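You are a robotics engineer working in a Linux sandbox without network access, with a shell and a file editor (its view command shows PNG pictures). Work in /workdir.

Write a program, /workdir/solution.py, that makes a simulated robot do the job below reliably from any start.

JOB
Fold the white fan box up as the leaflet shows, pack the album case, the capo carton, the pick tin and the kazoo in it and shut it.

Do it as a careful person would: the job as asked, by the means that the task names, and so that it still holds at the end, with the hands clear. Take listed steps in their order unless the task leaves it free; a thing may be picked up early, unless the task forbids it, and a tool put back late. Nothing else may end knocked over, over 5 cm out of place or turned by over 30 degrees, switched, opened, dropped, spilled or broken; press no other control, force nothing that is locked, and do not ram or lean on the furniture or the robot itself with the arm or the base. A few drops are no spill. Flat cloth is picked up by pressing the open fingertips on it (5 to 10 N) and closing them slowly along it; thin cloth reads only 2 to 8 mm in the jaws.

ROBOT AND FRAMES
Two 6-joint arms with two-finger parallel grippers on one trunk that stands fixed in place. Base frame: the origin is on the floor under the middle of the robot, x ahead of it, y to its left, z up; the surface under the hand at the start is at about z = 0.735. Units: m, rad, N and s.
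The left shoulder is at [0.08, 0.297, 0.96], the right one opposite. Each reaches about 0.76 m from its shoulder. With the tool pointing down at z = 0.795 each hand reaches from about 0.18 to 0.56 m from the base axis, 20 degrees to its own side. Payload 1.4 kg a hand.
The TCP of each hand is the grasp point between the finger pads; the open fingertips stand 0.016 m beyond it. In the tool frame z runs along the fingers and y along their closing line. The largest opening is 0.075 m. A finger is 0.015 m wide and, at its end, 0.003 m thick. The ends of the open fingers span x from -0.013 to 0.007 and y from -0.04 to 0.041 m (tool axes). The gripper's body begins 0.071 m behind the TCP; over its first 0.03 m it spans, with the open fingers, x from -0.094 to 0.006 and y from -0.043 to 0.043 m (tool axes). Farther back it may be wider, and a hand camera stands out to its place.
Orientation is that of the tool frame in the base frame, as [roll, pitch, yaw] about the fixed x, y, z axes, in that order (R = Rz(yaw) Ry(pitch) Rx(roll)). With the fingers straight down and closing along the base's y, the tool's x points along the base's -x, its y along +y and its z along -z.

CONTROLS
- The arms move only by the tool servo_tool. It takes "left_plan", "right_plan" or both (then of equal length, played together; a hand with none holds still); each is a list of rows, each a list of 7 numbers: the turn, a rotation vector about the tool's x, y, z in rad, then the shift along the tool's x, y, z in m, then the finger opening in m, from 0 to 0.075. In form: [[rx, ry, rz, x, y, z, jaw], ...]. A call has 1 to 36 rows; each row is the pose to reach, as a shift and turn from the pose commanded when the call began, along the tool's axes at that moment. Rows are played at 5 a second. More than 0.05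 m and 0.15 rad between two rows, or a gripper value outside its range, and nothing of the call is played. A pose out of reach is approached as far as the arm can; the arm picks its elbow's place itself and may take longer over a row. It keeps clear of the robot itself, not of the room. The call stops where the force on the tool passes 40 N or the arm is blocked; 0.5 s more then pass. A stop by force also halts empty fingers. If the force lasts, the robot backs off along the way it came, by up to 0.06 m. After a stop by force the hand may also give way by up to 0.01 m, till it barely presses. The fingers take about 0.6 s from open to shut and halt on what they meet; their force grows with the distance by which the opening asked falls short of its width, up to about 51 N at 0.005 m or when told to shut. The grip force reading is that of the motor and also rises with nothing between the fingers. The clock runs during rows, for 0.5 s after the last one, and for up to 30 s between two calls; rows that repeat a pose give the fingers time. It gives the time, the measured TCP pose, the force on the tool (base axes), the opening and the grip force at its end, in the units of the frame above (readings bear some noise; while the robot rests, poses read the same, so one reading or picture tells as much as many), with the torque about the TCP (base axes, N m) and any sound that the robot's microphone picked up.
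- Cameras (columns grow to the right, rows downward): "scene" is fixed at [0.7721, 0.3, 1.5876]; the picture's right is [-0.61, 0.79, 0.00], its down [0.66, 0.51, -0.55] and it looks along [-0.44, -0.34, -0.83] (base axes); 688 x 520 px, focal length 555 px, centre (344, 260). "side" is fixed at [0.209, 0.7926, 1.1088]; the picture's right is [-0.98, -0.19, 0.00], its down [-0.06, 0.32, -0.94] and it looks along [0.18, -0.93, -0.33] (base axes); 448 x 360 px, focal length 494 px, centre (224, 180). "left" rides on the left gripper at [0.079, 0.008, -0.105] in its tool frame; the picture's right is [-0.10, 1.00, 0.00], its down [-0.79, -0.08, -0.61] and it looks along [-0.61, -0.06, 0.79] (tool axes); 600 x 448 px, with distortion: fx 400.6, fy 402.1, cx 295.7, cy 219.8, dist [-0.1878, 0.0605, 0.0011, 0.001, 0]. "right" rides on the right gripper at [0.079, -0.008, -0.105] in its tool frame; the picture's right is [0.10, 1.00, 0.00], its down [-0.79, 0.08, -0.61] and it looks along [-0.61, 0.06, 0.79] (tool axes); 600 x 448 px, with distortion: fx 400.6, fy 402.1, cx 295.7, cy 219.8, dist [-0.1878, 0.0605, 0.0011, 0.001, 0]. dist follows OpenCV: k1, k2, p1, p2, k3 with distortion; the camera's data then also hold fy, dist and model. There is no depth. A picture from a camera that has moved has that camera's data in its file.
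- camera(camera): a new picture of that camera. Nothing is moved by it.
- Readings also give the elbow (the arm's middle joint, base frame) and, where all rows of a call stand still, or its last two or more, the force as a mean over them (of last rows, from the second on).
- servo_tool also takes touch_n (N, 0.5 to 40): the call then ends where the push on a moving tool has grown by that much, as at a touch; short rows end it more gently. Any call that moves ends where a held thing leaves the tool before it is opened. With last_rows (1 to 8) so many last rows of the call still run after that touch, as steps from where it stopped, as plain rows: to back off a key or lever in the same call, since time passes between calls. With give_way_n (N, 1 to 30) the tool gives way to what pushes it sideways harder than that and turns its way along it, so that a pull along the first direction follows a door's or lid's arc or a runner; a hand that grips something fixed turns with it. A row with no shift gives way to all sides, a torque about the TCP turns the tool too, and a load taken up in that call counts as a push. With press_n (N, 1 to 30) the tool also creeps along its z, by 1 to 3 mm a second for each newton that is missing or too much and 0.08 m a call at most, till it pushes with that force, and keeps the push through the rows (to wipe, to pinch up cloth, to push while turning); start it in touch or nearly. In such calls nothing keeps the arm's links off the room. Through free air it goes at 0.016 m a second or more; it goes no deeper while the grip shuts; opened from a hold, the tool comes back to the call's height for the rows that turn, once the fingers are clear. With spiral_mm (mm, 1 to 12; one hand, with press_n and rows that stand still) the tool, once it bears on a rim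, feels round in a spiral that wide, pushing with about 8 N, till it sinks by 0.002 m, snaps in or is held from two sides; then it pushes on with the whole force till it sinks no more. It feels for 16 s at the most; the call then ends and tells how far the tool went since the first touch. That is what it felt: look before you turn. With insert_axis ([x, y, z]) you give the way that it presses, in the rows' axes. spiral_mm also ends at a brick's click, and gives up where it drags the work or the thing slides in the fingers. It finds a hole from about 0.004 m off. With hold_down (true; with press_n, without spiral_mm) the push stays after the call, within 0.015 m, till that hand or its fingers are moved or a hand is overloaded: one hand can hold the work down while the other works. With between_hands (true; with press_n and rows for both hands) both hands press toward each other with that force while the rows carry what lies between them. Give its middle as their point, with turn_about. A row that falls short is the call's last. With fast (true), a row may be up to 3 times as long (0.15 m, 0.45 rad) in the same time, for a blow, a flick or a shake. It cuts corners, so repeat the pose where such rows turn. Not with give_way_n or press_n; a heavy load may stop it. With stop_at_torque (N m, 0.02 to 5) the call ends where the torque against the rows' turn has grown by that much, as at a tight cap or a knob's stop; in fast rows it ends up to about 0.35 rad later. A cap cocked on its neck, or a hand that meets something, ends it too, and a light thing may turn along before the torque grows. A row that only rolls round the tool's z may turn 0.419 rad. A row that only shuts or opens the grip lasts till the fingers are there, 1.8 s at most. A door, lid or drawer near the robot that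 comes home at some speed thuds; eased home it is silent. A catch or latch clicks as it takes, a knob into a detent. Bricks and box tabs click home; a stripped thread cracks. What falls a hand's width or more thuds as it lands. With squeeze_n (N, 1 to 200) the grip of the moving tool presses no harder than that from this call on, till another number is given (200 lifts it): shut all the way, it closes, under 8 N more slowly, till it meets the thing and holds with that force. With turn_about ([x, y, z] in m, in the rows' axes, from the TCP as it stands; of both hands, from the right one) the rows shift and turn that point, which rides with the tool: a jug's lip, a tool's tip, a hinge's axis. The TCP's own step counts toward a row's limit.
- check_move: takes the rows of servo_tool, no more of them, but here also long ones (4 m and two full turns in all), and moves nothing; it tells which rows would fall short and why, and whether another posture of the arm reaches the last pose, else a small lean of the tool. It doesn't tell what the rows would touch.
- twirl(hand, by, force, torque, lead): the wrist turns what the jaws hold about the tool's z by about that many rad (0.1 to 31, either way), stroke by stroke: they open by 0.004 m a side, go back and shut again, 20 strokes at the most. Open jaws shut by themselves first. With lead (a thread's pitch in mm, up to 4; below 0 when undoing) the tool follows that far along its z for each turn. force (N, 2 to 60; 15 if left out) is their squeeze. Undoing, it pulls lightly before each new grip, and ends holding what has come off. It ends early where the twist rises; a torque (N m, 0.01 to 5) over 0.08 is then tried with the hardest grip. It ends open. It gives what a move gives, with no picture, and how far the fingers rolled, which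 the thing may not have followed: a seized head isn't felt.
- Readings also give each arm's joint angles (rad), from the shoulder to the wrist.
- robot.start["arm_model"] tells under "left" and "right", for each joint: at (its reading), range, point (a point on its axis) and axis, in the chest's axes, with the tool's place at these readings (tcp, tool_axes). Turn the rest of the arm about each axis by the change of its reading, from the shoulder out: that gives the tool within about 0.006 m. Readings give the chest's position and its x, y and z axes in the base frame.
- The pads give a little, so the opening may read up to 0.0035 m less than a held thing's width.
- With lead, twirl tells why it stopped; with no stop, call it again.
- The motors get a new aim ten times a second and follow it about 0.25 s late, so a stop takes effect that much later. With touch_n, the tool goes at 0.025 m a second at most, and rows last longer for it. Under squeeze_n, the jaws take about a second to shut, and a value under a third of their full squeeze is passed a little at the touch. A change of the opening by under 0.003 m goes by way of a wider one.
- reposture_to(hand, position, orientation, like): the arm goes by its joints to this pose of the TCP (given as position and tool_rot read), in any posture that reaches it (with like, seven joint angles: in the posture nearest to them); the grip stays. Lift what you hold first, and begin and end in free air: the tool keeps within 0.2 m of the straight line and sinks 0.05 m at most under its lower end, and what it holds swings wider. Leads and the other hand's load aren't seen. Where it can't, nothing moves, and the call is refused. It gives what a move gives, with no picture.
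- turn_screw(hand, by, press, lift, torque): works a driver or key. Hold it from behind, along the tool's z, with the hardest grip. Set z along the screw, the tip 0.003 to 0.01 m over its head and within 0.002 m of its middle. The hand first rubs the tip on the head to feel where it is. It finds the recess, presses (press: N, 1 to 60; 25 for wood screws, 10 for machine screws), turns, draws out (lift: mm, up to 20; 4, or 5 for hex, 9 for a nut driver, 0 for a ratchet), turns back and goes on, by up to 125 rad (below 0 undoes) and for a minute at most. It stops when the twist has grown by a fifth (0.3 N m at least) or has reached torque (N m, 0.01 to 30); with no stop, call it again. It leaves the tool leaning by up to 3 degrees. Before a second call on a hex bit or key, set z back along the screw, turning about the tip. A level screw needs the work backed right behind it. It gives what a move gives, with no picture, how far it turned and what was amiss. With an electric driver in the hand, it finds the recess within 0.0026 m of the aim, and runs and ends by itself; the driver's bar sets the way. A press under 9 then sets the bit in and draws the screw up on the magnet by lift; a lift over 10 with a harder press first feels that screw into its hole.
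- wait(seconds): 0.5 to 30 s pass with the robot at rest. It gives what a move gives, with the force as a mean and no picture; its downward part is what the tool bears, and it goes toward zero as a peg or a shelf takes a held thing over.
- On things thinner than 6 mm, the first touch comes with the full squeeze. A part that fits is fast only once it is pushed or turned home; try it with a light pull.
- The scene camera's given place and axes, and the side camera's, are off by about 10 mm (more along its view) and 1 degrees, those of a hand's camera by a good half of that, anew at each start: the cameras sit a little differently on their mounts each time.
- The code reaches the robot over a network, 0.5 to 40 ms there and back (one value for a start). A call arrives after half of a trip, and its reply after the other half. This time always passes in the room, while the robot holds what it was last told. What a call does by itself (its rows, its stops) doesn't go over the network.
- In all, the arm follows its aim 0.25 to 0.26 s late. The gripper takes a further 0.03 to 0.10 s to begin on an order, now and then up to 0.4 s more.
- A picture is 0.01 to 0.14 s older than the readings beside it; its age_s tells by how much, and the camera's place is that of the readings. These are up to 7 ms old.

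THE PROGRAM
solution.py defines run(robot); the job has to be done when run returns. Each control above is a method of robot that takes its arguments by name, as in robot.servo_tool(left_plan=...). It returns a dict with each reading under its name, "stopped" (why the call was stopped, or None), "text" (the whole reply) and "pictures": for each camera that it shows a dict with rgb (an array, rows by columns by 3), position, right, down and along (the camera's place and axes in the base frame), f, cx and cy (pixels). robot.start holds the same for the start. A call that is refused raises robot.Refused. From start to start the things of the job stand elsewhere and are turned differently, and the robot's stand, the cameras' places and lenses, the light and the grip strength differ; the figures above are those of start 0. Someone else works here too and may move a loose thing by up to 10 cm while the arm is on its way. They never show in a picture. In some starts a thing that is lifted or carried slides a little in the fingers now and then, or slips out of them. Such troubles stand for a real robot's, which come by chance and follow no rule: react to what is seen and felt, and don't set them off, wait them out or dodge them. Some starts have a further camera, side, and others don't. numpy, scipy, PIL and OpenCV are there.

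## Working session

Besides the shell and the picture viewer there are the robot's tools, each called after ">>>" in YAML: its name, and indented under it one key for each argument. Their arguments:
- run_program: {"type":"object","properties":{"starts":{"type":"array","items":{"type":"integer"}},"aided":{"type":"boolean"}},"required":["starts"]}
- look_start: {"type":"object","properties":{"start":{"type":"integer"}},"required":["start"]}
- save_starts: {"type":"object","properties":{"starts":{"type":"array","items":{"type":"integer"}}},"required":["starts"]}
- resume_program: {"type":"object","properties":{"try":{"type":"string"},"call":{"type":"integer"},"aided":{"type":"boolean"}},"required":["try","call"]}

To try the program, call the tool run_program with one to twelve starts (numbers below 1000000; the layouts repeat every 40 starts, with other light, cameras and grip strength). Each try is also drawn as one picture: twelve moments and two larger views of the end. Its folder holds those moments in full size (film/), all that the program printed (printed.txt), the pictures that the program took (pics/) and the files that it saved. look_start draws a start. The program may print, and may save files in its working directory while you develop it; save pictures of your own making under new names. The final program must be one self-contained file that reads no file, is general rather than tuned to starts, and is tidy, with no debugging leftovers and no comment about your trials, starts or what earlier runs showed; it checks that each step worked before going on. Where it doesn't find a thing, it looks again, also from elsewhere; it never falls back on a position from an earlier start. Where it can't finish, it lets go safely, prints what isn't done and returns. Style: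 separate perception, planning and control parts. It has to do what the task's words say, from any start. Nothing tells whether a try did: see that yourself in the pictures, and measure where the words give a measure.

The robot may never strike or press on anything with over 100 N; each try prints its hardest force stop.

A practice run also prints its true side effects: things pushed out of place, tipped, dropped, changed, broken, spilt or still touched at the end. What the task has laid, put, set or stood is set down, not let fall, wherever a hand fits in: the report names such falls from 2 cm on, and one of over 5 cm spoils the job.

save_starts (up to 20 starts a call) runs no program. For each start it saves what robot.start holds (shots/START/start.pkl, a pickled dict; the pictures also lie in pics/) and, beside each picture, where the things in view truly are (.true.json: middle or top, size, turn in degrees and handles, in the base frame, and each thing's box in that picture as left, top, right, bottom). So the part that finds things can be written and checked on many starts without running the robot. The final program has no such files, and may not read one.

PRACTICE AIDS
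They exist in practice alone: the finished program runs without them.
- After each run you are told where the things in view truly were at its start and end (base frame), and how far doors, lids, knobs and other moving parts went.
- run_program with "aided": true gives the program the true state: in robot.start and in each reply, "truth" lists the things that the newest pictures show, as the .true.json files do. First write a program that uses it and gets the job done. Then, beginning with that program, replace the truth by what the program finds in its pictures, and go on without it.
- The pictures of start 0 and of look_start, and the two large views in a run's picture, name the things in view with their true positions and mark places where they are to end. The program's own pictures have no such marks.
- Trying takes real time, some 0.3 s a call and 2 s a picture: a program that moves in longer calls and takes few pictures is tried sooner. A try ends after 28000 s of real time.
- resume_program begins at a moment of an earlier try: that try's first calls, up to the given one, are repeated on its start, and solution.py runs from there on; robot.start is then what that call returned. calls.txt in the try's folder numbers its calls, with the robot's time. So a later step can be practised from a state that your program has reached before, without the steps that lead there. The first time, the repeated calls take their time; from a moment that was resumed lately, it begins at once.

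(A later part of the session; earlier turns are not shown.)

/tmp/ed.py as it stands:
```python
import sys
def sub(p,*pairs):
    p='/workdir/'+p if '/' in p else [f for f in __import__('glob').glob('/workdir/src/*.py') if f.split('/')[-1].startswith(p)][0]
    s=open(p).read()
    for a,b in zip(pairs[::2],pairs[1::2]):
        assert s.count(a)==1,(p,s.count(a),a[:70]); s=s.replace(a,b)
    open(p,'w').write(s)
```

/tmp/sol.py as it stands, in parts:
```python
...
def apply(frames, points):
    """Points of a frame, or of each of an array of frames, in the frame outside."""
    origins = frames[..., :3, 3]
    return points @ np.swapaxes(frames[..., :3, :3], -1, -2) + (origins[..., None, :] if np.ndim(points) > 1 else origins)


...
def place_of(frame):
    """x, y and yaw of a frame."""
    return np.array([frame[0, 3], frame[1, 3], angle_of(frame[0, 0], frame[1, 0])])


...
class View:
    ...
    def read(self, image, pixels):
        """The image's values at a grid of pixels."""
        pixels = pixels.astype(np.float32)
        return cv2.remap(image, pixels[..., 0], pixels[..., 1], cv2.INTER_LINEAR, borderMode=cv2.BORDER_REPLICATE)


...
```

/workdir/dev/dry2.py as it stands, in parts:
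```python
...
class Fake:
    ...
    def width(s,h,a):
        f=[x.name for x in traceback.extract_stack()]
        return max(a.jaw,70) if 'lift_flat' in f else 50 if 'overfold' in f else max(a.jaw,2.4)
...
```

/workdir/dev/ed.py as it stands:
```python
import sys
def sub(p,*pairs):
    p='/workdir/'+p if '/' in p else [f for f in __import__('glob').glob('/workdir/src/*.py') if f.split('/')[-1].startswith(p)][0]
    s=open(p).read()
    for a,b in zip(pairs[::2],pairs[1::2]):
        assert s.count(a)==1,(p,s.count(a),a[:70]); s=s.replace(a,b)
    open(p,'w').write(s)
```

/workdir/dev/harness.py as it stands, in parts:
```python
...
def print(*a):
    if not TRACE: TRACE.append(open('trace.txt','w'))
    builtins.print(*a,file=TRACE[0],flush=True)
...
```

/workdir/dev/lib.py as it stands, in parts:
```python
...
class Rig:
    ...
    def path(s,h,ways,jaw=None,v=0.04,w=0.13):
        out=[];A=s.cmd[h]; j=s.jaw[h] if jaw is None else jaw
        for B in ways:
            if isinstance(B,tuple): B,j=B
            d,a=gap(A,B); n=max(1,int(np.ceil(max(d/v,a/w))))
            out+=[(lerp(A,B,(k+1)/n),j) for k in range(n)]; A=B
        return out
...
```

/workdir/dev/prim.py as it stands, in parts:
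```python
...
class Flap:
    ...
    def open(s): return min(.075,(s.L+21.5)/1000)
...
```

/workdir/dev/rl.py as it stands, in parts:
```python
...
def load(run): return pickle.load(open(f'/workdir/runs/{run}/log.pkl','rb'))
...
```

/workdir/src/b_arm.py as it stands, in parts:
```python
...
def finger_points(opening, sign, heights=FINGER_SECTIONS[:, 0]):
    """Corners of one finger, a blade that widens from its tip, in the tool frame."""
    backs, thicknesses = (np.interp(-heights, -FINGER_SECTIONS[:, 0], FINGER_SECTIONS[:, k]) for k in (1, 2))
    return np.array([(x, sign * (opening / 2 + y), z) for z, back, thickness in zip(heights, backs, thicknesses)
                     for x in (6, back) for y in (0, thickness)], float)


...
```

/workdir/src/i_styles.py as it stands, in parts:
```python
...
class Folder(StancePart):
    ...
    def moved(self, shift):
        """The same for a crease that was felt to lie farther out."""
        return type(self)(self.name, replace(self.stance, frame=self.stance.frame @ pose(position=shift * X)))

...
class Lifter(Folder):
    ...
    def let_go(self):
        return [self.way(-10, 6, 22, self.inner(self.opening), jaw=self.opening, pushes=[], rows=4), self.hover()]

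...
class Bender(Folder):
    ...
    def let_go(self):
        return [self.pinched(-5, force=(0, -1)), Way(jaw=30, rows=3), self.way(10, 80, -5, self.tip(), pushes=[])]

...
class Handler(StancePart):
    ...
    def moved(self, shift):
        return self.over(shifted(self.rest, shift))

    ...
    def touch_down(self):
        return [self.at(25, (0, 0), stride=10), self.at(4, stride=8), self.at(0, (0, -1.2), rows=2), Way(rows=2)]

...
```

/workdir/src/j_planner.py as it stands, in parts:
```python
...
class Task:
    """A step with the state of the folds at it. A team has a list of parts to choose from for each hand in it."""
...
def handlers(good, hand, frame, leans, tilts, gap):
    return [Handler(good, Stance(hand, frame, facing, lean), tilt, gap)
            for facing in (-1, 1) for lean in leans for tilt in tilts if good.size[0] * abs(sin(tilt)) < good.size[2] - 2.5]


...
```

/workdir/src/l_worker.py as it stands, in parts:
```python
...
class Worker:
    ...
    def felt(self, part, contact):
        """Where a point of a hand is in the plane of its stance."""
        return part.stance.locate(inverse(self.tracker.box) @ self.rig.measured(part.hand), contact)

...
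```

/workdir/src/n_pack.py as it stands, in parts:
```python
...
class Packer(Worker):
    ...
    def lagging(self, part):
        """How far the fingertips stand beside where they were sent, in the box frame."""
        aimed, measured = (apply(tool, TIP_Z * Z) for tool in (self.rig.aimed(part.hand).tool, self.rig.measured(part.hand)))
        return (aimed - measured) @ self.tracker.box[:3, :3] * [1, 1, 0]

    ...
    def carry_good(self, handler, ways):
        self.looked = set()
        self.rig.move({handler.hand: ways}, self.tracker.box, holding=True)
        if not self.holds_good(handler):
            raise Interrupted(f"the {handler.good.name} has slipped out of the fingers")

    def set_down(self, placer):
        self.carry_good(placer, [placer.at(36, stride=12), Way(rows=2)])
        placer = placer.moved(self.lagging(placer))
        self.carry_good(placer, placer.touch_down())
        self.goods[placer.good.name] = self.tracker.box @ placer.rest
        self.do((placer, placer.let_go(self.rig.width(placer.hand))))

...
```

```bash
cd /workdir && sed -n 1,215p src/j_planner.py
```

```text
from g_tracker import *
from i_styles import *
# ======================================================================================================================
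# Planning: which hand does a step in which style, where the box must be for it, and how the hands get there
# ======================================================================================================================

AMPLE = 25.0       # mm of margin beyond which more is of no use
PLACES = grid(np.arange(270, 571, 25), np.arange(-345, -19, 25), np.arange(-40, 31, 10))
LOW_CARRY, HIGH_CARRY = 45.0, 74.0     # heights of a good's underside over the other goods and over the box's walls
PARKED = {hand: pose(DOWN, (270, 390 * SIDE[hand], 1000)) for hand in HANDS}

EARS = ("near back ear", "far back ear", "far front ear", "near front ear")
EARS_IN = {**WALLS_UP, **dict.fromkeys(EARS, 84)}
FRONT_UP = {**EARS_IN, "front wall": 45, "wall top": 3, "inner wall": 3}
LOCKED = {"far wall": 89, "near wall": 89, "front wall": 89.5, "wall top": 82, "inner wall": 97.5,
          "far front ear": 89.6, "near front ear": 89.6}
TRAY = {**EARS_IN, **LOCKED}
TILTED = {**TRAY, "base": 34}
WINGS = ("near wing", "far wing")
WINGS_UP = {**dict.fromkeys(WINGS, 91), "flap": 66}
OPEN_BOX = {**TRAY, **WINGS_UP, "back wall": 34}


@dataclass
class Task:
    """A step with the state of the folds at it. A team has a list of parts to choose from for each hand in it."""
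    name: str
    folds: dict
    teams: list


def folding_task(kind, name, folds):
    """At the flap, the side to which the fingers widen keeps off the wings."""
    alongs = {facing: {"wall": (-20, 25, -50), "wing": (-220,), "flap": facing * np.array([-12, -38, 8])}[name.split()[-1]]
              for facing in (-1, 1)}
    lean_cost = {Lifter: 0.5, Bender: 0.15, Overfolder: 0.5}[kind]
    parts = [kind(name, Stance(hand, crease_frame(name, along, folds), facing, lean), lean_cost * abs(lean) + order)
             for hand in HANDS for facing in (-1, 1) for order, along in enumerate(alongs[facing]) for lean in (0, 10, 20, -10)]
    return Task(f"{kind.__name__} {name}", folds, [[parts]])


def pressers(hand, spots, force, away):
    """Parts that hold the box down, with the hand leaning away along v from the other one."""
    return [Presser(hand, spot, pointing(yaw, lean_u, -away * lean_v), force, 0.05 * lean_u + 0.03 * abs(yaw))
            for spot in spots for yaw in (0, -30 * away) for lean_u in (5, 20) for lean_v in (20, 35)]


def ear_task(name):
    teams = []
    for hand, spots, away in (("right", ((-20, 180), (40, 180)), 1), ("left", ((0, -150), (0, -220)), -1)):
        sweepers = [Sweeper(hand, name, pointing(yaw, lean_u, lean_v))
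                    for yaw, lean_u, lean_v in grid(range(-135, 136, 45), (-10, 0, 12, 24), away * np.array([-12, 0, 12, 24]))]
        teams.append([sorted(sweepers, key=lambda part: part.cost)[:45], pressers(OTHER[hand], spots, 12, away)])
    return Task("Sweeper " + name, WALLS_UP, teams)


def wall_holders(folds):
    frame = crease_frame("near wall", -40, folds)
    return [WallHolder("near wall", folds["near wall"], Stance("right", frame, -1, lean), 0.2 * abs(lean - 33))
            for lean in (33, 25, 40)]


def front_stances(spots, leans=(18, 10, 26, 34)):
    """Stances of the left hand at the front wall, with their costs."""
    return [(lengthwise("left", u, lean), 0.3 * abs(lean - leans[0]) + 0.05 * abs(u - spots[0]))
            for u in spots for lean in leans]


def pinching_task(folds):
    pinchers = [Pincher(name, folds[name], Stance(hand, crease_frame(name, along, folds), facing, lean), 0.1 * abs(lean))
                for name in PANEL_REACH if 60 < folds.get(name, 0) < 100 and name != "flap"
                for along in ((-25, 25) if "wall" in name else (-220,))
                for hand in HANDS for facing in (-1, 1) for lean in (0, 15, 30, -15)]
    return Task("Pincher", folds, [[pinchers]])


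def dragging_task(folds):
    spots = [(u, v) for u, v in ((0, -40), (-35, -40), (0, -110)) if folds["base"] < 5 and folds["back wall"] < 5]
    return Task("Dragger", folds, [[[Presser(hand, spot, pointing(yaw, lean), 10, 0.1 * lean - 0.1 * spot[0])
                                     for hand in HANDS for spot in spots for yaw in (-90, 0, 90) for lean in (0, 20, 35)]]])


def looking_task(hand, yaw, lean_u, lean_v, spot, height, folds):
    parts = [Looker(hand, np.add(spot, (u, v)), pointing(yaw + turned, lean_u + 10 * lean, lean_v - 8 * SIDE[hand] * lean),
                    height + rise, abs(u) / 25 + abs(v) / 20 + 2 * lean + rise / 20 + abs(turned) / 10)
             for u, v, lean, rise, turned in grid((-60, 0, 60), (-80, 0, 80), (0, 2), (0, 70), (-30, 0, 30))]
    return Task("look", folds, [[parts]])


def handlers(good, hand, frame, leans, tilts, gap):
    return [Handler(good, Stance(hand, frame, facing, lean), tilt, gap)
            for facing in (-1, 1) for lean in leans for tilt in tilts if good.size[0] * abs(sin(tilt)) < good.size[2] - 2.5]


def placing_task(good, hand):
    parts = handlers(good, hand, good.place_in_box, (15, 22, 29, 8, 0), (0, -6, 6, -12, 12, -18, 18), 3)
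    return Task(f"Handler {hand} {good.name}", OPEN_BOX, [[parts]])


def picking_task(good, frame, placer):
    """For a good at a frame in the box frame. It's taken with the lean that it's set down with, or nearly so."""
    in_box = block_distance(frame[:3, 3], *PACKING_SPACE) < 0
    parts = handlers(good, placer.hand, frame, placer.stance.lean + np.array([0, -8, 8]), range(-36, 37, 6), 7 if in_box else 13)
    for part in parts:
        part.cost = 0.5 * abs(part.tilt) + abs(part.stance.lean - placer.stance.lean)
    return Task("Picker", OPEN_BOX, [[parts]])


def make_tasks():
    """The tasks of each stage of the job."""
    stages = {}
    for name in WALLS_UP:
        stages[name] = [folding_task(kind, name, {}) for kind in (Lifter, Bender)]
    for name in EARS:
        stages[name] = [ear_task(name)]
    stages["front wall"] = [Task("Scooper", EARS_IN, [
        [[Scooper(*stance) for stance in front_stances((10, -15))], wall_holders(EARS_IN)]])]
    stages["wall top"] = [Task("Creaser", FRONT_UP, [
        [[Creaser(*stance) for stance in front_stances((0, -15))], wall_holders(FRONT_UP)]])]
    stages["inner wall"] = [
        Task("Roller", FRONT_UP, [[[Roller(*stance) for stance in front_stances((10, -10))], wall_holders(FRONT_UP)]]),
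        Task("Seater", TRAY, [[[Seater(*stance) for stance in front_stances((10, -10))]]]),
        Task("TopPresser", TRAY, [[[TopPresser(*stance) for stance in front_stances((0,))]]])]
    back_holders = [Presser("right", (u, -112), pointing(yaw, lean_u, 33), 13, 0.1 * abs(lean_u - 15) + cost)
                    for u, cost in ((-5, 0), (9, 1), (30, 20)) for yaw in (0, 25) for lean_u in (5, 15, 25)]
    lid_holders = [Presser("right", (u, v), pointing(yaw, lean_u, 25), 13, 0.1 * abs(lean_u - 15), 150)
                   for u in (-5, 25) for v in (-165, -195) for yaw in (0, 25) for lean_u in (5, 15, 25)]
    stages["back wall"], again = ([Task(f"Tilter {start}", folds, [
        [[Tilter(*stance, start) for stance in front_stances((-40, -10))], holders]])]
        for start, folds, holders in ((0, TRAY, back_holders), (28, {**TILTED, **WINGS_UP}, lid_holders)))
    for name in (*WINGS, "flap"):
        kinds = (Lifter, Bender, Overfolder) if "wing" in name else (Lifter, Bender)
        stages[name] = [folding_task(kind, name, {**TILTED, **WINGS_UP}) for kind in kinds]
    stages["tray"] = [Task("Leveller", {**TILTED, **WINGS_UP}, [[[Leveller(*stance) for stance in front_stances((-30, 0))]]])]
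    for name, good in GOODS.items():
        stages[name] = [placing_task(good, "left")]
    lid_pushers = [LidPusher(lengthwise("right", 5, lean), 0.3 * abs(lean - 20)) for lean in (20, 10, 30)]
    stages["lid"] = [Task("Tucker", OPEN_BOX, [[[Tucker(*stance) for stance in front_stances((0,))], lid_pushers]])]
    return stages, again


def spun_between(first, last, degrees):
    """Poses on the straight way between two, of whose turn so many degrees are about the vertical."""
    unspun = pose(turn(Z, -degrees) @ last[:3, :3], last[:3, 3])
    shares = np.linspace(0, 1, 3 + int(max(separation(first, last)[0] / 35, abs(degrees) / 20)))
    poses = np.array([between(first, unspun, share) for share in shares])
    poses[:, :3, :3] = [turn(Z, share * degrees) for share in shares] @ poses[:, :3, :3]
    return poses


def hand_points(opening):
    return np.vstack([finger_points(opening, -1)[:4], finger_points(opening, 1)[:4],
                      *(corners(*block) for block in hand_blocks(opening))])


def gap_to_card(tools, jaws, card):
    """For each tool pose in the box frame, the gap from the gripper, above its fingers, to the card and the table."""
    gaps = []
    for tool, jaw in zip(tools, jaws):
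        local, blocks = within(tool, card), hand_blocks(jaw)
        gaps.append(min(min(block_distance(local, *block).min(), apply(tool, corners(*block))[:, 2].min() - CARD)
                        for block in blocks))
    return np.array(gaps)


class Planner:
    def __init__(self, tracker):
        self.tracker, self.room = tracker, None
        self.stages, self.tilting_again = make_tasks()
        self.previews, self.maps = {}, {}

    def preview(self, task, part):
        """A part's poses, wrenches and openings, and its gap to the parts of the box that it has to leave alone."""
        if part not in self.previews:
            tools, wrenches, jaws = path_points(part.preview())
            self.previews[part] = tools, wrenches, jaws, gap_to_card(tools, jaws, card_points(task.folds, part.works)).min()
        return self.previews[part]

    def postures(self, task, part, frames):
        """A part's true and commanded postures for each of an array of box frames."""
        tools, wrenches, _, _ = self.preview(task, part)
        posture = Posture(part.hand, joints_for(part.hand, frames[:, None] @ tools))
        torques = posture.torques(turned_wrench(frames, wrenches))
        errors = self.tracker.belief[part.hand + " joints"]
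        return posture, Posture(part.hand, posture.joints - errors + torques * JOINT_GIVE), torques

    def margins(self, task, part, frames):
        """By how many mm, up to AMPLE, a part keeps within all limits, for each of an array of box frames."""
        tools, _, jaws, gap = self.preview(task, part)
        readings = joints_for(part.hand, frames[:, None] @ tools) - self.tracker.belief[part.hand + " joints"]
        margins = np.minimum(reach_margin(readings).min(1), min(AMPLE, 3 * (gap - 3)))
        for point in part.footing:
            margins = np.minimum(margins, apply(frames, point)[:, 0] - self.room.edge)
        hopeful = margins > -15
        if hopeful.any():
            posture, commanded, torques = self.postures(task, part, frames[hopeful])
            points = apply(posture.tool, np.array([hand_points(jaw) for jaw in jaws]))
            clearance = (self.room.thing_distance if part.at_goods else self.room.clearance)(points)
            margins[hopeful] = np.min([
                margins[hopeful], reach_margin(commanded.joints).min(1) + 5,
                np.minimum(body_distance(posture.tool), body_distance(commanded.tool)).min(1) - 10,
                (3000 - np.abs(torques[..., 3:]).max((1, 2))) / 30, 1.5 * (clearance.min((1, 2)) - 4)], 0)
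        return margins

    @staticmethod
    def worth(margins, cost):
        """Styles are told apart by their cost only where there is room for that."""
        return np.where(margins > 0, margins * AMPLE / (AMPLE + cost), margins)

    def room_margins(self, folds, frames):
        """The same for the box itself, which has to lie on the table, clear of everything."""
        fallen = [{**folds, "base": 0, "back wall": folds["base"]}] if folds.get("base", 0) > 5 else []
        points = apply(frames, np.vstack([card_points(state)[::2] for state in (folds, *fallen)]))
        balance = apply(frames, np.array([(0, 20, 0), (0, -170, 0)]))[..., 0].min(1) - self.room.edge - 20
        return np.min([2 * self.room.clearance(points).min(1), block_distance(points, *MOUNTING_PLATE).min(1),
```

```bash
cd /workdir && grep -n "FINGER_SECTIONS =" -A3 src/b_arm.py; sed -n 215,253p src/j_planner.py; cat src/h_ways.py | sed -n 1,111p; python dev/lc.py 102_start15 371 375 | cut -c1-200;  python dev/lc.py 102_start16 424 428 | cut -c1-200; python dev/lc.py 102_start16 436 440 | cut -c1-200
```

```text
16:FINGER_SECTIONS = np.array([(16, -8, 3), (-11, -27, 7.6), (-37, -48, 19), (-55, -85, 24)])   # z, least x, thickness
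17-
18-BORNE_MASSES = np.triu(np.ones((6, 6)))[:, 1:] * [1.3, 0.9, 0.45, 0.4, 0.55]  # kg of each link that each joint bears
19-JOINT_FLEX = np.radians([0.02, 0.02, 0.14, 0.14, 0.14, 0.14]) / 1000      # rad for each N mm that the readings miss
        return np.min([2 * self.room.clearance(points).min(1), block_distance(points, *MOUNTING_PLATE).min(1),
                       balance, np.full(len(frames), AMPLE)], 0)

    def hopes(self, task):
        """For each of PLACES, a task's worth if the arms were never in each other's way."""
        if task.name not in self.maps:
            frames = on_table(PLACES)
            worths = self.room_margins(task.folds, frames)
            free = worths > 0
            teams = [np.min([np.max([self.worth(self.margins(task, part, frames[free]), part.cost) for part in parts], 0)
                             for parts in team], 0) for team in task.teams]
            worths[free] = np.minimum(worths[free], np.max(teams, 0))
            self.maps[task.name] = worths
        return self.maps[task.name]

    def gap_between(self, task, parts, frame):
        """The least gap between the arms while they play two parts together."""
        both = [self.postures(task, part, frame[None])[:2] for part in parts]
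        count = max(posture.joints.shape[1] for posture, _ in both)
        moments = [np.vstack([one.joints[0, np.minimum(np.arange(count), one.joints.shape[1] - 1)] for one in postures])
                   for postures in both]
        return arm_distance(*(Posture(part.hand, joints) for part, joints in zip(parts, moments))).min()

    def choose(self, task, frames, extra_cost=lambda part: 0.0):
        """The worth of the best parts for a task that is done at each of these box frames, and those parts."""
        options = []
        for team in task.teams:
            ranks = [sorted(((self.worth(self.margins(task, part, frames).min(), part.cost + extra_cost(part)), part)
                             for part in parts), key=lambda rank: -rank[0])[:12] for parts in team]
            options += [(min(worths), sum(worths), parts) for worths, parts in (zip(*c) for c in itertools.product(*ranks))]
        best = (-np.inf, ())
        for worth, _, parts in sorted(options, key=lambda option: option[:2], reverse=True)[:60]:
            if worth <= best[0]:
                break
            if len(parts) == 2:
                worth = min(worth, 2 * (self.gap_between(task, parts, frames[0]) - 12))
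            best = max(best, (worth, parts), key=lambda option: option[0])
        return best

from c_box import *
from b_arm import *
# ======================================================================================================================
# Planning: paths of a hand
# ======================================================================================================================

DOWN = np.diag([-1.0, 1.0, -1.0])
SHUT = 2.0


@dataclass
class Way:
    """A point of a hand's path. What is left out stays as it was at the point before."""
    tool: np.ndarray = None
    pushes: list = None       # pairs of a force and the point of the tool that exerts it
    jaw: float = None
    rows: int = 0             # 0: as many as the stride needs
    stride: float = 30.0
    gliding: bool = False     # the opening changes row by row, not at once

    def wrench(self, tool):
        """Force and moment about the TCP."""
        return sum((np.r_[force, cross(tool[:3, :3] @ point, force)] for force, point in self.pushes), np.zeros(6))


def turned_wrench(frames, wrenches):
    axes = np.swapaxes(frames[..., :3, :3], -1, -2)
    return np.concatenate([wrenches[..., :3] @ axes, wrenches[..., 3:] @ axes], -1)


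def path_rows(ways, tool, wrench, jaw):
    """The pose, wrench and opening of each row of a path that begins in the given state."""
    rows = []
    for way in ways:
        next_tool = tool if way.tool is None else way.tool
        next_wrench = wrench if way.pushes is None else way.wrench(next_tool)
        next_jaw = jaw if way.jaw is None else way.jaw
        distance, angle = separation(tool, next_tool)
        count = way.rows or int(np.ceil(max(distance / way.stride, angle / 6, length((next_wrench - wrench)[:3]) / 4, 1)))
        for share in np.arange(1, count + 1) / count:
            rows.append((between(tool, next_tool, share), wrench + share * (next_wrench - wrench),
                         jaw + share * (next_jaw - jaw) if way.gliding else next_jaw))
        tool, wrench, jaw = next_tool, next_wrench, next_jaw
    return rows


def path_points(ways):
    """The poses, wrenches and openings at the points of a path, as arrays."""
    rows = path_rows([replace(way, rows=1) for way in ways], ways[0].tool, np.zeros(6), SHUT)
    return [np.array(values) for values in zip(*rows)]


def pointing(yaw=0.0, lean_x=0.0, lean_y=0.0):
    """Tool axes with the fingers down but leaning toward x and y. At yaw 0 the camera is on the side of -x."""
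    return rotation(np.radians([lean_y, -lean_x, 0])) @ turn(Z, yaw) @ DOWN


def placed(axes, contact, point):
    """The tool pose with these axes whose contact point lies at the point."""
    return pose(axes, np.asarray(point, float) - axes @ contact)


def raised(way, height, **options):
    return Way(shifted(way.tool, height * Z), **options)


@dataclass
class Stance:
    """A hand that works in the upright x-z plane of a frame, with its closing line in that plane.

    facing is the side, along the frame's y, to which the fingers widen; the camera is on the other one.
    lean points the fingers toward that side, out of the plane; a tilt points them toward x, within it.
    """
    hand: str
    frame: np.ndarray
    facing: int
    lean: float = 0.0

    def tip(self, offset=0.0):
        """The point of the fingertips that comes down first, this far from their middle toward x."""
        return np.array([np.interp(self.lean, [-3, 3], [-8, 6]), -self.facing * offset, TIP_Z])

    def way(self, x, z, tilt, contact, force=None, **options):
        axes = turn(Y, -tilt) @ turn(Z, 90 * self.facing) @ DOWN @ turn(Y, -self.lean)
        if force is not None:
            options["pushes"] = [self.push(*force, contact)]
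        return Way(self.frame @ placed(axes, contact, (x, 0, z)), **options)

    def push(self, x, z, contact):
        return self.frame[:3, :3] @ [x, 0, z], contact

    def locate(self, tool, contact):
        """x and z of a point of the tool."""
        return apply(inverse(self.frame) @ tool, contact)[::2]


def crease_frame(name, along, folds):
    """The frame on a panel's crease, with x into the unfolded panel, in the box frame. along is its u or v."""
    panel = PANELS[name]
    origin = np.where(np.equal(panel.outward, 0), along, panel.crease)
    parent = panel_frames(np.eye(4), folds).get(panel.parent, np.eye(4))
    return parent @ pose(turn(Z, angle_of(*panel.outward)), (*origin, 0))


def lengthwise(hand, u, lean):
    """A stance whose x is the box's v, with the camera toward the near side."""
    return Stance(hand, pose(turn(Z, 90), (u, 0, 0)), -1, lean)


def polar(radius, degrees):
    return radius * np.array([cos(degrees), sin(degrees)])
371 carry_good:131 t966  L tip[-58. -36.  77.] aim[-57. -38.  80.] F[-1.  3. -0.] w47.3 g16 R tip[-130. -260.  251.] aim[-132. -260.  249.] F[ 2. -1. -0.] w30.1 g0 | [ 401. -127.    1.] e [-5.  0.  0.
373 carry_good:131 t968  L tip[-52. -35.  40.] aim[-50. -38.  45.] F[-1.  0.  0.] w47.3 g17 R tip[-128. -261.  251.] aim[-130. -261.  249.] F[-0. -0.  0.] w30.1 g0 | [ 401. -127.    1.] e [-6.  0.  0.
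374 carry_good:131 t970  L tip[-41. -44.  16.] aim[-45. -40.   9.] F[ 1. -1.  3.] w47.1 g19 | [ 400. -127.    1.] e [-5.  0.  0.]  
375 set_down:140 t974  L tip[-79.  12. 119.] aim[-79.  12. 119.] F[ 3. -3. -0.] w53.0 g0 | [ 398. -128.    0.] e [-3.  2.  1.]  
424 carry_good:131 t1008  L tip[-16.  40.  74.] aim[-15.  39.  78.] F[-2.  2. -0.] w39.6 g19 R tip[ -91. -222.  253.] aim[ -94. -223.  249.] F[ 1. -1. -0.] w30.1 g0 | [ 389. -175.   -5.] e [-7. -1.  0
426 carry_good:131 t1009  L tip[-18.  39.  39.] aim[-15.  35.  43.] F[ 0. -0. -0.] w39.6 g19 R tip[ -87. -223.  253.] aim[ -91. -223.  249.] F[0. 0. 0.] w30.1 g0 | [ 389. -175.   -5.] e [-8. -1. -0.] 
427 carry_good:131 t1012  L tip[-14.  30.   9.] aim[-13.  31.   7.] F[-0. -0.  4.] w39.6 g19 | [ 389. -174.   -5.] e [-8. -2. -0.]  
428 set_down:140 t1015  L tip[-76.  48. 116.] aim[-74.  47. 117.] F[ 1. -2. -1.] w45.6 g0 | [ 388. -171.   -6.] e [-7. -5.  1.] BW=31 
436 carry_good:131 t1036  L tip[-53. -36.  76.] aim[-52. -37.  79.] F[ 0.  0. -1.] w45.5 g19 R tip[ -81. -225.  253.] aim[ -84. -225.  249.] F[-0. -0. -1.] w30.1 g0 | [ 388. -171.   -6.] e [-7. -6. -1
438 carry_good:131 t1038  L tip[-51. -34.  38.] aim[-48. -37.  44.] F[-1.  1.  0.] w45.5 g19 R tip[ -83. -222.  253.] aim[ -86. -223.  249.] F[ 0. -1.  1.] w30.1 g0 | [ 388. -171.   -6.] e [-8. -7. -0
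439 carry_good:131 t1040  L tip[-41. -39.  10.] aim[-45. -41.   8.] F[-0. -1.  2.] w45.5 g19 | [ 387. -171.   -6.] e [-7. -7. -0.]  
440 set_down:140 t1044  L tip[-59.  30. 119.] aim[-61.  29. 118.] F[ 1. -2.  1.] w51.5 g0 | [ 383. -171.   -6.] e [-3. -7. -0.]  
```

```bash
cd /workdir
PYTHONPATH=dev:$PYTHONPATH python - <<'E'
from ed import sub
sub('d_',"-0.22, (9, -38, 0))","-0.22, (-42, -37, 0))","0.3, (-21, 34, 90))","0.3, (-21, 33, 90))","0.45, (-47, -32, 0))","0.45, (14, -37, 0))","7, 0, (56, -6, 0))","7, 0, (58, -4, 0))")
sub('i_','''    def in_view(self, height, **options):''','''    def crowding(self):
        """How far the fingers, which thicken upward, push the side walls or the front wall aside in the box."""
        u, v, z = apply(self.at(0).tool, blade_points(self.opening)).T
        return max(0, np.maximum(np.abs(u) - SIDE_CREASE + 2, v - END_CREASE + 9)[z < 53].max())

    def in_view(self, height, **options):''',
'''SHUT_BLADE = np.vstack([finger_points(SHUT, sign, np.arange(TIP_Z, -56, -3)) for sign in (-1, 1)]) - TIP_Z * Z
''','''def blade_points(opening):
    return np.vstack([finger_points(opening, sign, np.arange(TIP_Z, -56, -3)) for sign in (-1, 1)])


SHUT_BLADE = blade_points(SHUT) - TIP_Z * Z
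''')
sub('j_','''(0, -6, 6, -12, 12, -18, 18), 3)
    return Task(f"Handler {hand} {good.name}", OPEN_BOX, [[parts]])''','''(0, -6, 6, -12, 12, -18, 18), 3)
    for part in parts:
        part.cost += 1.5 * part.crowding()
    return Task(f"Handler {hand} {good.name}", OPEN_BOX, [[[part for part in parts if part.crowding() < 8]]])''')
E
python - <<'E'
import sys; sys.path[:0]=['/workdir/src']
from o_job import *
for g in GOODS.values():
    print(g.name)
    for f in (-1,1):
      for lean in (0,15,29):
        print('  f',f,'l',lean,[(p.tilt,round(p.crowding(),1)) for p in handlers(g,'left',g.place_in_box,(lean,),(-18,-12,-6,0,6,12,18),3) if p.stance.facing==f])
E
for r in 12 18 35; do grep -n "Overfolder" -A2 runs/102_start$r/trace.txt | head -12 | cut -c1-150; done
```

```text
album case
  f -1 l 0 [(-18, 0), (-12, 0), (-6, 0), (0, 0), (6, np.float64(0.7)), (12, np.float64(7.0)), (18, np.float64(14.7))]
  f -1 l 15 [(-18, 0), (-12, 0), (-6, 0), (0, 0), (6, np.float64(2.0)), (12, np.float64(8.1)), (18, np.float64(15.8))]
  f -1 l 29 [(-18, 0), (-12, 0), (-6, 0), (0, 0), (6, np.float64(3.7)), (12, np.float64(9.7)), (18, np.float64(17.2))]
  f 1 l 0 [(-18, 0), (-12, 0), (-6, 0), (0, 0), (6, np.float64(0.7)), (12, np.float64(7.0)), (18, np.float64(14.7))]
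  f 1 l 15 [(-18, 0), (-12, 0), (-6, 0), (0, 0), (6, np.float64(2.0)), (12, np.float64(8.1)), (18, np.float64(15.8))]
  f 1 l 29 [(-18, 0), (-12, 0), (-6, 0), (0, 0), (6, np.float64(3.7)), (12, np.float64(9.7)), (18, np.float64(17.2))]
capo carton
  f -1 l 0 [(-18, np.float64(20.8)), (-12, np.float64(13.1)), (-6, np.float64(6.7)), (0, np.float64(0.3)), (6, 0), (12, 0), (18, 0)]
  f -1 l 15 [(-18, np.float64(21.9)), (-12, np.float64(14.1)), (-6, np.float64(8.0)), (0, np.float64(1.6)), (6, 0), (12, 0), (18, 0)]
  f -1 l 29 [(-18, np.float64(23.3)), (-12, np.float64(15.8)), (-6, np.float64(9.7)), (0, np.float64(3.6)), (6, 0), (12, 0), (18, 0)]
  f 1 l 0 [(-18, np.float64(20.8)), (-12, np.float64(13.1)), (-6, np.float64(6.7)), (0, np.float64(0.3)), (6, 0), (12, 0), (18, 0)]
  f 1 l 15 [(-18, np.float64(21.9)), (-12, np.float64(14.1)), (-6, np.float64(8.0)), (0, np.float64(1.6)), (6, 0), (12, 0), (18, 0)]
  f 1 l 29 [(-18, np.float64(23.3)), (-12, np.float64(15.8)), (-6, np.float64(9.7)), (0, np.float64(3.6)), (6, 0), (12, 0), (18, 0)]
pick tin
  f -1 l 0 [(-18, 0), (-12, 0), (-6, 0), (0, 0), (6, 0), (12, 0), (18, 0)]
  f -1 l 15 [(-18, 0), (-12, 0), (-6, 0), (0, 0), (6, 0), (12, 0), (18, 0)]
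  f -1 l 29 [(-18, 0), (-12, 0), (-6, 0), (0, 0), (6, 0), (12, 0), (18, 0)]
  f 1 l 0 [(-18, 0), (-12, 0), (-6, 0), (0, 0), (6, 0), (12, 0), (18, 0)]
  f 1 l 15 [(-18, 0), (-12, 0), (-6, 0), (0, 0), (6, 0), (12, 0), (18, 0)]
  f 1 l 29 [(-18, 0), (-12, 0), (-6, 0), (0, 0), (6, 0), (12, 0), (18, 0)]
kazoo
  f -1 l 0 [(-18, np.float64(19.8)), (-12, np.float64(11.8)), (-6, np.float64(5.3)), (0, 0), (6, 0), (12, 0), (18, 0)]
  f -1 l 15 [(-18, np.float64(20.9)), (-12, np.float64(12.8)), (-6, np.float64(6.6)), (0, np.float64(0.1)), (6, 0), (12, 0), (18, 0)]
  f -1 l 29 [(-18, np.float64(22.3)), (-12, np.float64(14.5)), (-6, np.float64(8.2)), (0, np.float64(2.1)), (6, 0), (12, 0), (18, 0)]
  f 1 l 0 [(-18, np.float64(19.8)), (-12, np.float64(11.8)), (-6, np.float64(5.3)), (0, 0), (6, 0), (12, 0), (18, 0)]
  f 1 l 15 [(-18, np.float64(20.9)), (-12, np.float64(12.8)), (-6, np.float64(6.6)), (0, np.float64(0.1)), (6, 0), (12, 0), (18, 0)]
  f 1 l 29 [(-18, np.float64(22.3)), (-12, np.float64(14.5)), (-6, np.float64(8.2)), (0, np.float64(2.1)), (6, 0), (12, 0), (18, 0)]
76:   Overfolder-r(f-1 l0)
77- [350] sc+r box [ 377 -200    1] e[  3.5 -11.6  -2.5] fbe=94/89 nbe=84/84
78-impatient
63:   Overfolder-r(f-1 l20)
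64-  [266] ['overfold:94'] stopped in row 30 (right hand): the held thing left the tool; the commanded pose is now the measured one
65- [272] sc+r box [493 -99 -17] e[-2.8  6.7  0.6] nw=78/78
64:   Overfolder-r(f-1 l-10)
65- [277] sc+r box [ 402 -136   13] e[-0.4  5.   1.3] nw=92/77
66-far wing @277 t674
--
82:   Overfolder-r(f-1 l10)
83- [387] sc+r box [ 393 -128   12] e[-0.8  5.1  1.5] fw=92/93 nw=100/76
84-flap @387 t958
```

```bash
cd /workdir && PYTHONPATH=dev:$PYTHONPATH python - <<'E'
from ed import sub
sub('j_',"part.crowding() < 8]","part.crowding() < 10]")
sub('d_','''    slot: tuple            # u, v and yaw of its place in the box
''','''    slot: tuple            # u, v and yaw of its place in the box
    dodges: tuple          # shifts across it that are tried in turn while it doesn't get down to the floor
''',"(-42, -37, 0))","(-42, -37, 0), (0,))","(-21, 33, 90))","(-21, 33, 90), (0, 5))","(14, -37, 0))","(14, -37, 0), (0, 6))","(58, -4, 0))","(58, -4, 0), (0, 6, -36))",
"and for the wings and flap.\n","and for the wings and flap.\n# A kazoo that finds no room on the floor is laid on top of the others.\n")
sub('n_','''    def get_over(self, good):''','''    def is_down(self, handler):
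        """Whether the fingertips have reached what the good lies on."""
        return self.felt(handler, handler.tip())[1] < handler.tip_height + 11

    def get_over(self, good):''',
'''            if self.felt(picker, picker.tip())[1] < picker.tip_height + 11:
''','''            if self.is_down(picker):
''',
'''    def set_down(self, placer):
        self.carry_good(placer, [placer.at(36, stride=12), Way(rows=2)])
        placer = placer.moved(self.lagging(placer))
        self.carry_good(placer, placer.touch_down())
        self.goods[placer.good.name] = self.tracker.box @ placer.rest
        self.do((placer, placer.let_go(self.rig.width(placer.hand))))
''','''    def set_down(self, placer, dodges=(0,)):
        aimed = placer
        for dodge in dodges:
            before, aimed = aimed, placer.moved(dodge * placer.rest[:3, 0])
            self.carry_good(aimed, [before.at(36, stride=12), aimed.at(36, stride=12), Way(rows=1)])
            aimed = aimed.moved(self.lagging(aimed))
            self.carry_good(aimed, aimed.touch_down())
            if self.is_down(aimed):
                break
        self.goods[placer.good.name] = self.tracker.box @ aimed.rest
        self.do((aimed, aimed.let_go(self.rig.width(placer.hand))))
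''',
"        self.set_down(placer)\n","        self.set_down(placer, placer.good.dodges)\n",
"and miss < 16","and miss < 22")
E
for r in "12 345 350" "18 270 300" "35 270 277"; do set -- $r; python dev/lc.py 102_start$1 $2 $3 | grep -E "overfold" | cut -c1-190; echo; done
```

```text
345 overfold:90 t820  L tip[-102.  591.  252.] aim[-104.  590.  249.] F[ 1.  1. -1.] w1.6 g0 R tip[ -77. -215.    2.] aim[ -65. -221.    3.] F[-0.  2. 22.] w42.3 g0 | [ 372. -188.    3.] e [
346 overfold:91 t821  R tip[ -73. -215.    1.] aim[ -65. -221.    3.] F[-1.  1. 24.] w31.7 g7 | [ 372. -188.    3.] e [  4. -11.  -3.] nw=94 
347 overfold:96 t825  R tip[ -80. -221.   69.] aim[ -79. -221.   70.] F[ 1. -0. -1.] w75.0 g0 | [ 373. -188.    3.] e [  3. -11.  -3.] nw=67 

273 overfold:87 t662  L tip[-363.  399.  248.] aim[-359.  400.  249.] F[-0.  0. -0.] w2.1 g0 R tip[ -92. -215.   72.] aim[-103. -214.   72.] F[-0. -1.  1.] w74.9 g0 | [ 496. -105.  -18.] e [
274 overfold:87 t664  R tip[ -80. -215.   70.] aim[ -79. -214.   72.] F[-2.  1.  0.] w74.9 g0 | [ 496. -105.  -18.] e [-3.  7.  1.]  
276 overfold:90 t668  R tip[ -72. -219.    4.] aim[ -65. -214.    5.] F[-1. -1. 22.] w39.2 g0 | [ 496. -105.  -18.] e [-3.  6.  1.] nw=88 
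277 overfold:91 t669  R tip[ -72. -219.    4.] aim[ -65. -214.    5.] F[ 1. -0. 22.] w35.0 g9 | [ 496. -105.  -18.] e [-3.  6.  1.] nw=95 
278 overfold:96 t673  R tip[ -82. -215.   71.] aim[ -79. -214.   72.] F[ 1.  0. -1.] w74.9 g0 | [ 496. -105.  -18.] e [-3.  6.  1.] nw=78 
282 overfold:90 t680  L tip[-361.  401.  248.] aim[-357.  401.  249.] F[-0. -0.  1.] w2.1 g0 R tip[ -76. -219.    5.] aim[ -65. -214.    5.] F[-1. -0. 25.] w45.1 g0 | [ 496. -105.  -18.] e [
283 overfold:91 t681  R tip[ -72. -219.    4.] aim[ -65. -214.    5.] F[-1. -1. 22.] w33.3 g13 | [ 496. -105.  -18.] e [-3.  7.  1.] nw=97 
284 overfold:96 t685  R tip[ -82. -215.   71.] aim[ -79. -214.   72.] F[-0.  0. -1.] w74.9 g0 | [ 496. -105.  -18.] e [-3.  7.  1.] nw=78 
288 overfold:90 t693  L tip[-360.  401.  248.] aim[-356.  402.  249.] F[ 0. -0.  0.] w2.1 g0 R tip[ -74. -219.    4.] aim[ -65. -214.    5.] F[-1. -1. 21.] w43.0 g0 | [ 496. -105.  -18.] e [
289 overfold:91 t694  R tip[ -70. -219.    4.] aim[ -65. -214.    5.] F[-1.  0. 23.] w34.3 g12 | [ 496. -105.  -18.] e [-3.  7.  1.] nw=97 
290 overfold:96 t698  R tip[ -83. -216.   70.] aim[ -79. -214.   72.] F[ 2. -0. -2.] w74.9 g0 | [ 496. -104.  -18.] e [-3.  6.  1.] nw=78 
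294 overfold:90 t706  L tip[-361.  401.  248.] aim[-357.  401.  249.] F[ 1.  0. -0.] w2.1 g0 R tip[ -71. -220.    4.] aim[ -65. -214.    5.] F[-1. -1. 24.] w32.9 g12 | [ 496. -104.  -18.] e 
295 overfold:96 t710  R tip[ -83. -215.   71.] aim[ -79. -214.   72.] F[ 0. -1. -0.] w74.9 g0 | [ 497. -104.  -18.] e [-4.  6.  1.] nw=78 
299 overfold:90 t718  R tip[ -72. -220.    4.] aim[ -65. -214.    5.] F[ 0.  0. 23.] w34.3 g6 | [ 496. -104.  -18.] e [-2.  6.  1.] nw=95 
300 overfold:96 t722  R tip[ -81. -215.   72.] aim[ -79. -214.   72.] F[ 1. -0. -0.] w74.9 g0 | [ 497. -105.  -18.] e [-3.  7.  1.] nw=78 T=32 

271 overfold:90 t655  L tip[-17. 545. 250.] aim[-15. 543. 249.] F[0. 0. 1.] w2.2 g0 R tip[ -73. -224.    3.] aim[ -65. -228.    4.] F[-1.  3. 23.] w36.5 g12 | [ 401. -142.   11.] e [0. 4. 1.
272 overfold:94 t662  R tip[ -69. -224.    7.] aim[ -58. -228.    6.] F[ 1.  2. 16.] w17.3 g3 | [ 402. -141.   12.] e [-1.  4.  0.] nw=131 
273 overfold:95 t669  | [ 402. -141.   12.] e [-1.  4.  0.]  
274 overfold:96 t672  R tip[ -78. -228.   71.] aim[ -78. -228.   71.] F[2. 1. 0.] w74.7 g0 | [ 403. -141.   12.] e [-2.  4.  0.] nw=77 
```

```bash
cd /workdir && cat > dev/t_over.py <<'E'
import sys,pickle,glob; sys.path[:0]=['/workdir/src','/workdir/dev']; sys.dont_write_bytecode=True
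from o_job import *
np.set_printoptions(precision=0,suppress=True,linewidth=220)
for run in sorted(glob.glob(f'/workdir/runs/{sys.argv[1]}')):
    try: L=pickle.load(open(run+'/log.pkl','rb'))
    except Exception: continue
    tr=open(run+'/trace.txt').read().split('\n'); sty=[l.strip()[10:] for l in tr if 'Overfolder' in l]
    calls=L['calls']; out=[]
    for i,c in enumerate(calls):
        if c['at'] and c['at'][0].startswith('overfold') and not (calls[i-1]['at'] and calls[i-1]['at'][0].startswith('overfold')and calls[i-1]['name']!='camera'):
            pass
    i=0; groups=[]
    for c in calls:
        a=c['at'][0] if c['at'] else ''
        if a.startswith('overfold') and c['name']!='camera':
            ln=int(a.split(':')[1])
            if not groups or ln<groups[-1][-1][0]: groups.append([])
            groups[-1].append((ln,c))
    for g in groups:
        first=min(l for l,_ in g); g=[(l-first,c) for l,c in g if l>first]
        if not g: continue
        c=g[0][1]; h='right' if c['r']['right_position'][2]<c['r']['left_position'][2] else 'left'
        c=[x for l,x in g if l<=g[0][0]+1][-1]
        w='near wing' if c['truth'][1]['far wing']<40 or c['truth'][1]['far wing']>84 else 'far wing'
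        print(run[-8:],c['n'],h[0],w[:4],'width %.1f'%(c['r'][h+'_width']*1e3),'e',(place_of(c['box'])-c['truth'][0]).round(),'seq',[round(x['truth'][1][w]) for l,x in g],sty)
E
python dev/t_over.py '102*'
```

```text
_start12 316 r near width 33.2 e [  5. -11.  -3.] seq [88, 95, 67] ['-r(f-1 l0)']
_start12 322 r near width 31.4 e [  4. -10.  -2.] seq [95, 67] ['-r(f-1 l0)']
_start12 328 r near width 31.8 e [  5. -10.  -2.] seq [95, 67] ['-r(f-1 l0)']
_start12 334 r near width 33.1 e [  4. -11.  -2.] seq [95, 67] ['-r(f-1 l0)']
_start12 340 r near width 32.4 e [  4. -11.  -3.] seq [94, 67] ['-r(f-1 l0)']
_start12 346 r near width 31.7 e [  4. -11.  -3.] seq [94, 67] ['-r(f-1 l0)']
_start12 352 r near width 33.5 e [  3. -11.  -2.] seq [95, 67] ['-r(f-1 l0)']
_start15 246 r near width 35.6 e [-4.  1.  0.] seq [86, 94, 145, 145, 85] ['-r(f-1 l0)', '-r(f1 l20)']
_start15 254 r near width 36.3 e [-5.  1. -0.] seq [98, 152, 152, 90] ['-r(f-1 l0)', '-r(f1 l20)']
_start15 296 r near width 49.5 e [-5.  1.  0.] seq [90, 90, 90, 90] ['-r(f-1 l0)', '-r(f1 l20)']
_start16 309 r near width 39.4 e [-8. -1. -0.] seq [86, 94, 156, 156, 92] ['-r(f-1 l0)', '-r(f-1 l10)']
_start16 359 r near width 51.8 e [-9. -1. -0.] seq [91, 91, 91, 91] ['-r(f-1 l0)', '-r(f-1 l10)']
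_start17 254 r near width 35.4 e [5. 8. 1.] seq [80, 95, 141, 141, 83] ['-r(f-1 l-10)', '-r(f1 l-10)']
_start17 315 r near width 49.5 e [4. 8. 1.] seq [83, 83, 83, 83] ['-r(f-1 l-10)', '-r(f1 l-10)']
_start18 265 r near width 35.3 e [-3.  6.  1.] seq [84, 94, 98, 100, 100, 78] ['-r(f-1 l20)']
_start18 277 r near width 35.0 e [-3.  6.  1.] seq [88, 95, 78] ['-r(f-1 l20)']
_start18 283 r near width 33.3 e [-3.  7.  1.] seq [97, 78] ['-r(f-1 l20)']
_start18 289 r near width 34.3 e [-3.  7.  1.] seq [97, 78] ['-r(f-1 l20)']
_start18 295 r near width 74.9 e [-4.  6.  1.] seq [78] ['-r(f-1 l20)']
_start18 300 r near width 74.9 e [-3.  7.  1.] seq [78] ['-r(f-1 l20)']
_start18 305 r near width 34.7 e [-2.  7.  1.] seq [94, 78] ['-r(f-1 l20)']
_start18 311 r near width 74.9 e [-3.  6.  1.] seq [78] ['-r(f-1 l20)']
_start18 316 r near width 34.7 e [-3.  7.  1.] seq [94, 78] ['-r(f-1 l20)']
_start20 261 r near width 37.1 e [ -8. -11.  -2.] seq [93, 95, 150, 150, 88] ['-r(f-1 l0)', '-r(f1 l-10)']
_start20 303 r near width 50.4 e [ -7. -11.  -2.] seq [88, 88, 88, 88] ['-r(f-1 l0)', '-r(f1 l-10)']
_start26 261 r near width 43.2 e [3. 9. 1.] seq [86, 93, 155, 155, 92] ['-r(f-1 l0)', '-r(f1 l0)']
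_start26 301 r near width 48.1 e [3. 8. 1.] seq [91, 91, 91, 91] ['-r(f-1 l0)', '-r(f1 l0)']
_start28 268 r near width 36.5 e [-15. -10.  -2.] seq [93, 93, 94, 94, 66] ['-r(f-1 l-10)', '-r(f-1 l10)']
_start28 274 r near width 35.7 e [-14. -11.  -2.] seq [94, 143, 143, 83] ['-r(f-1 l-10)', '-r(f-1 l10)']
_start28 317 r near width 49.8 e [-15. -10.  -2.] seq [83, 83, 83, 83] ['-r(f-1 l-10)', '-r(f-1 l10)']
_start35 271 r near width 36.5 e [0. 5. 1.] seq [96, 131, 131, 77] ['-r(f-1 l-10)', '-r(f-1 l10)']
_start35 381 r near width 50.2 e [0. 5. 1.] seq [76, 76, 76, 76] ['-r(f-1 l-10)', '-r(f-1 l10)']
_start38 290 r near width 35.0 e [-2.  6.  1.] seq [83, 94, 66] ['-r(f1 l10)', '-r(f-1 l10)']
_start38 297 r near width 17.2 e [-1.  6.  1.] seq [146, 146, 85] ['-r(f1 l10)', '-r(f-1 l10)']
_start38 303 r near width 36.3 e [-1.  5.  1.] seq [98, 147, 139, 86] ['-r(f1 l10)', '-r(f-1 l10)']
_start38 351 r near width 52.6 e [-3.  6.  2.] seq [86, 86, 86, 86] ['-r(f1 l10)', '-r(f-1 l10)']
2_start8 281 r near width 36.2 e [7. 7. 1.] seq [84, 95, 149, 149, 87] ['-r(f-1 l0)', '-r(f-1 l10)']
2_start8 323 r near width 50.8 e [7. 6. 1.] seq [87, 87, 87, 87] ['-r(f-1 l0)', '-r(f-1 l10)']
```

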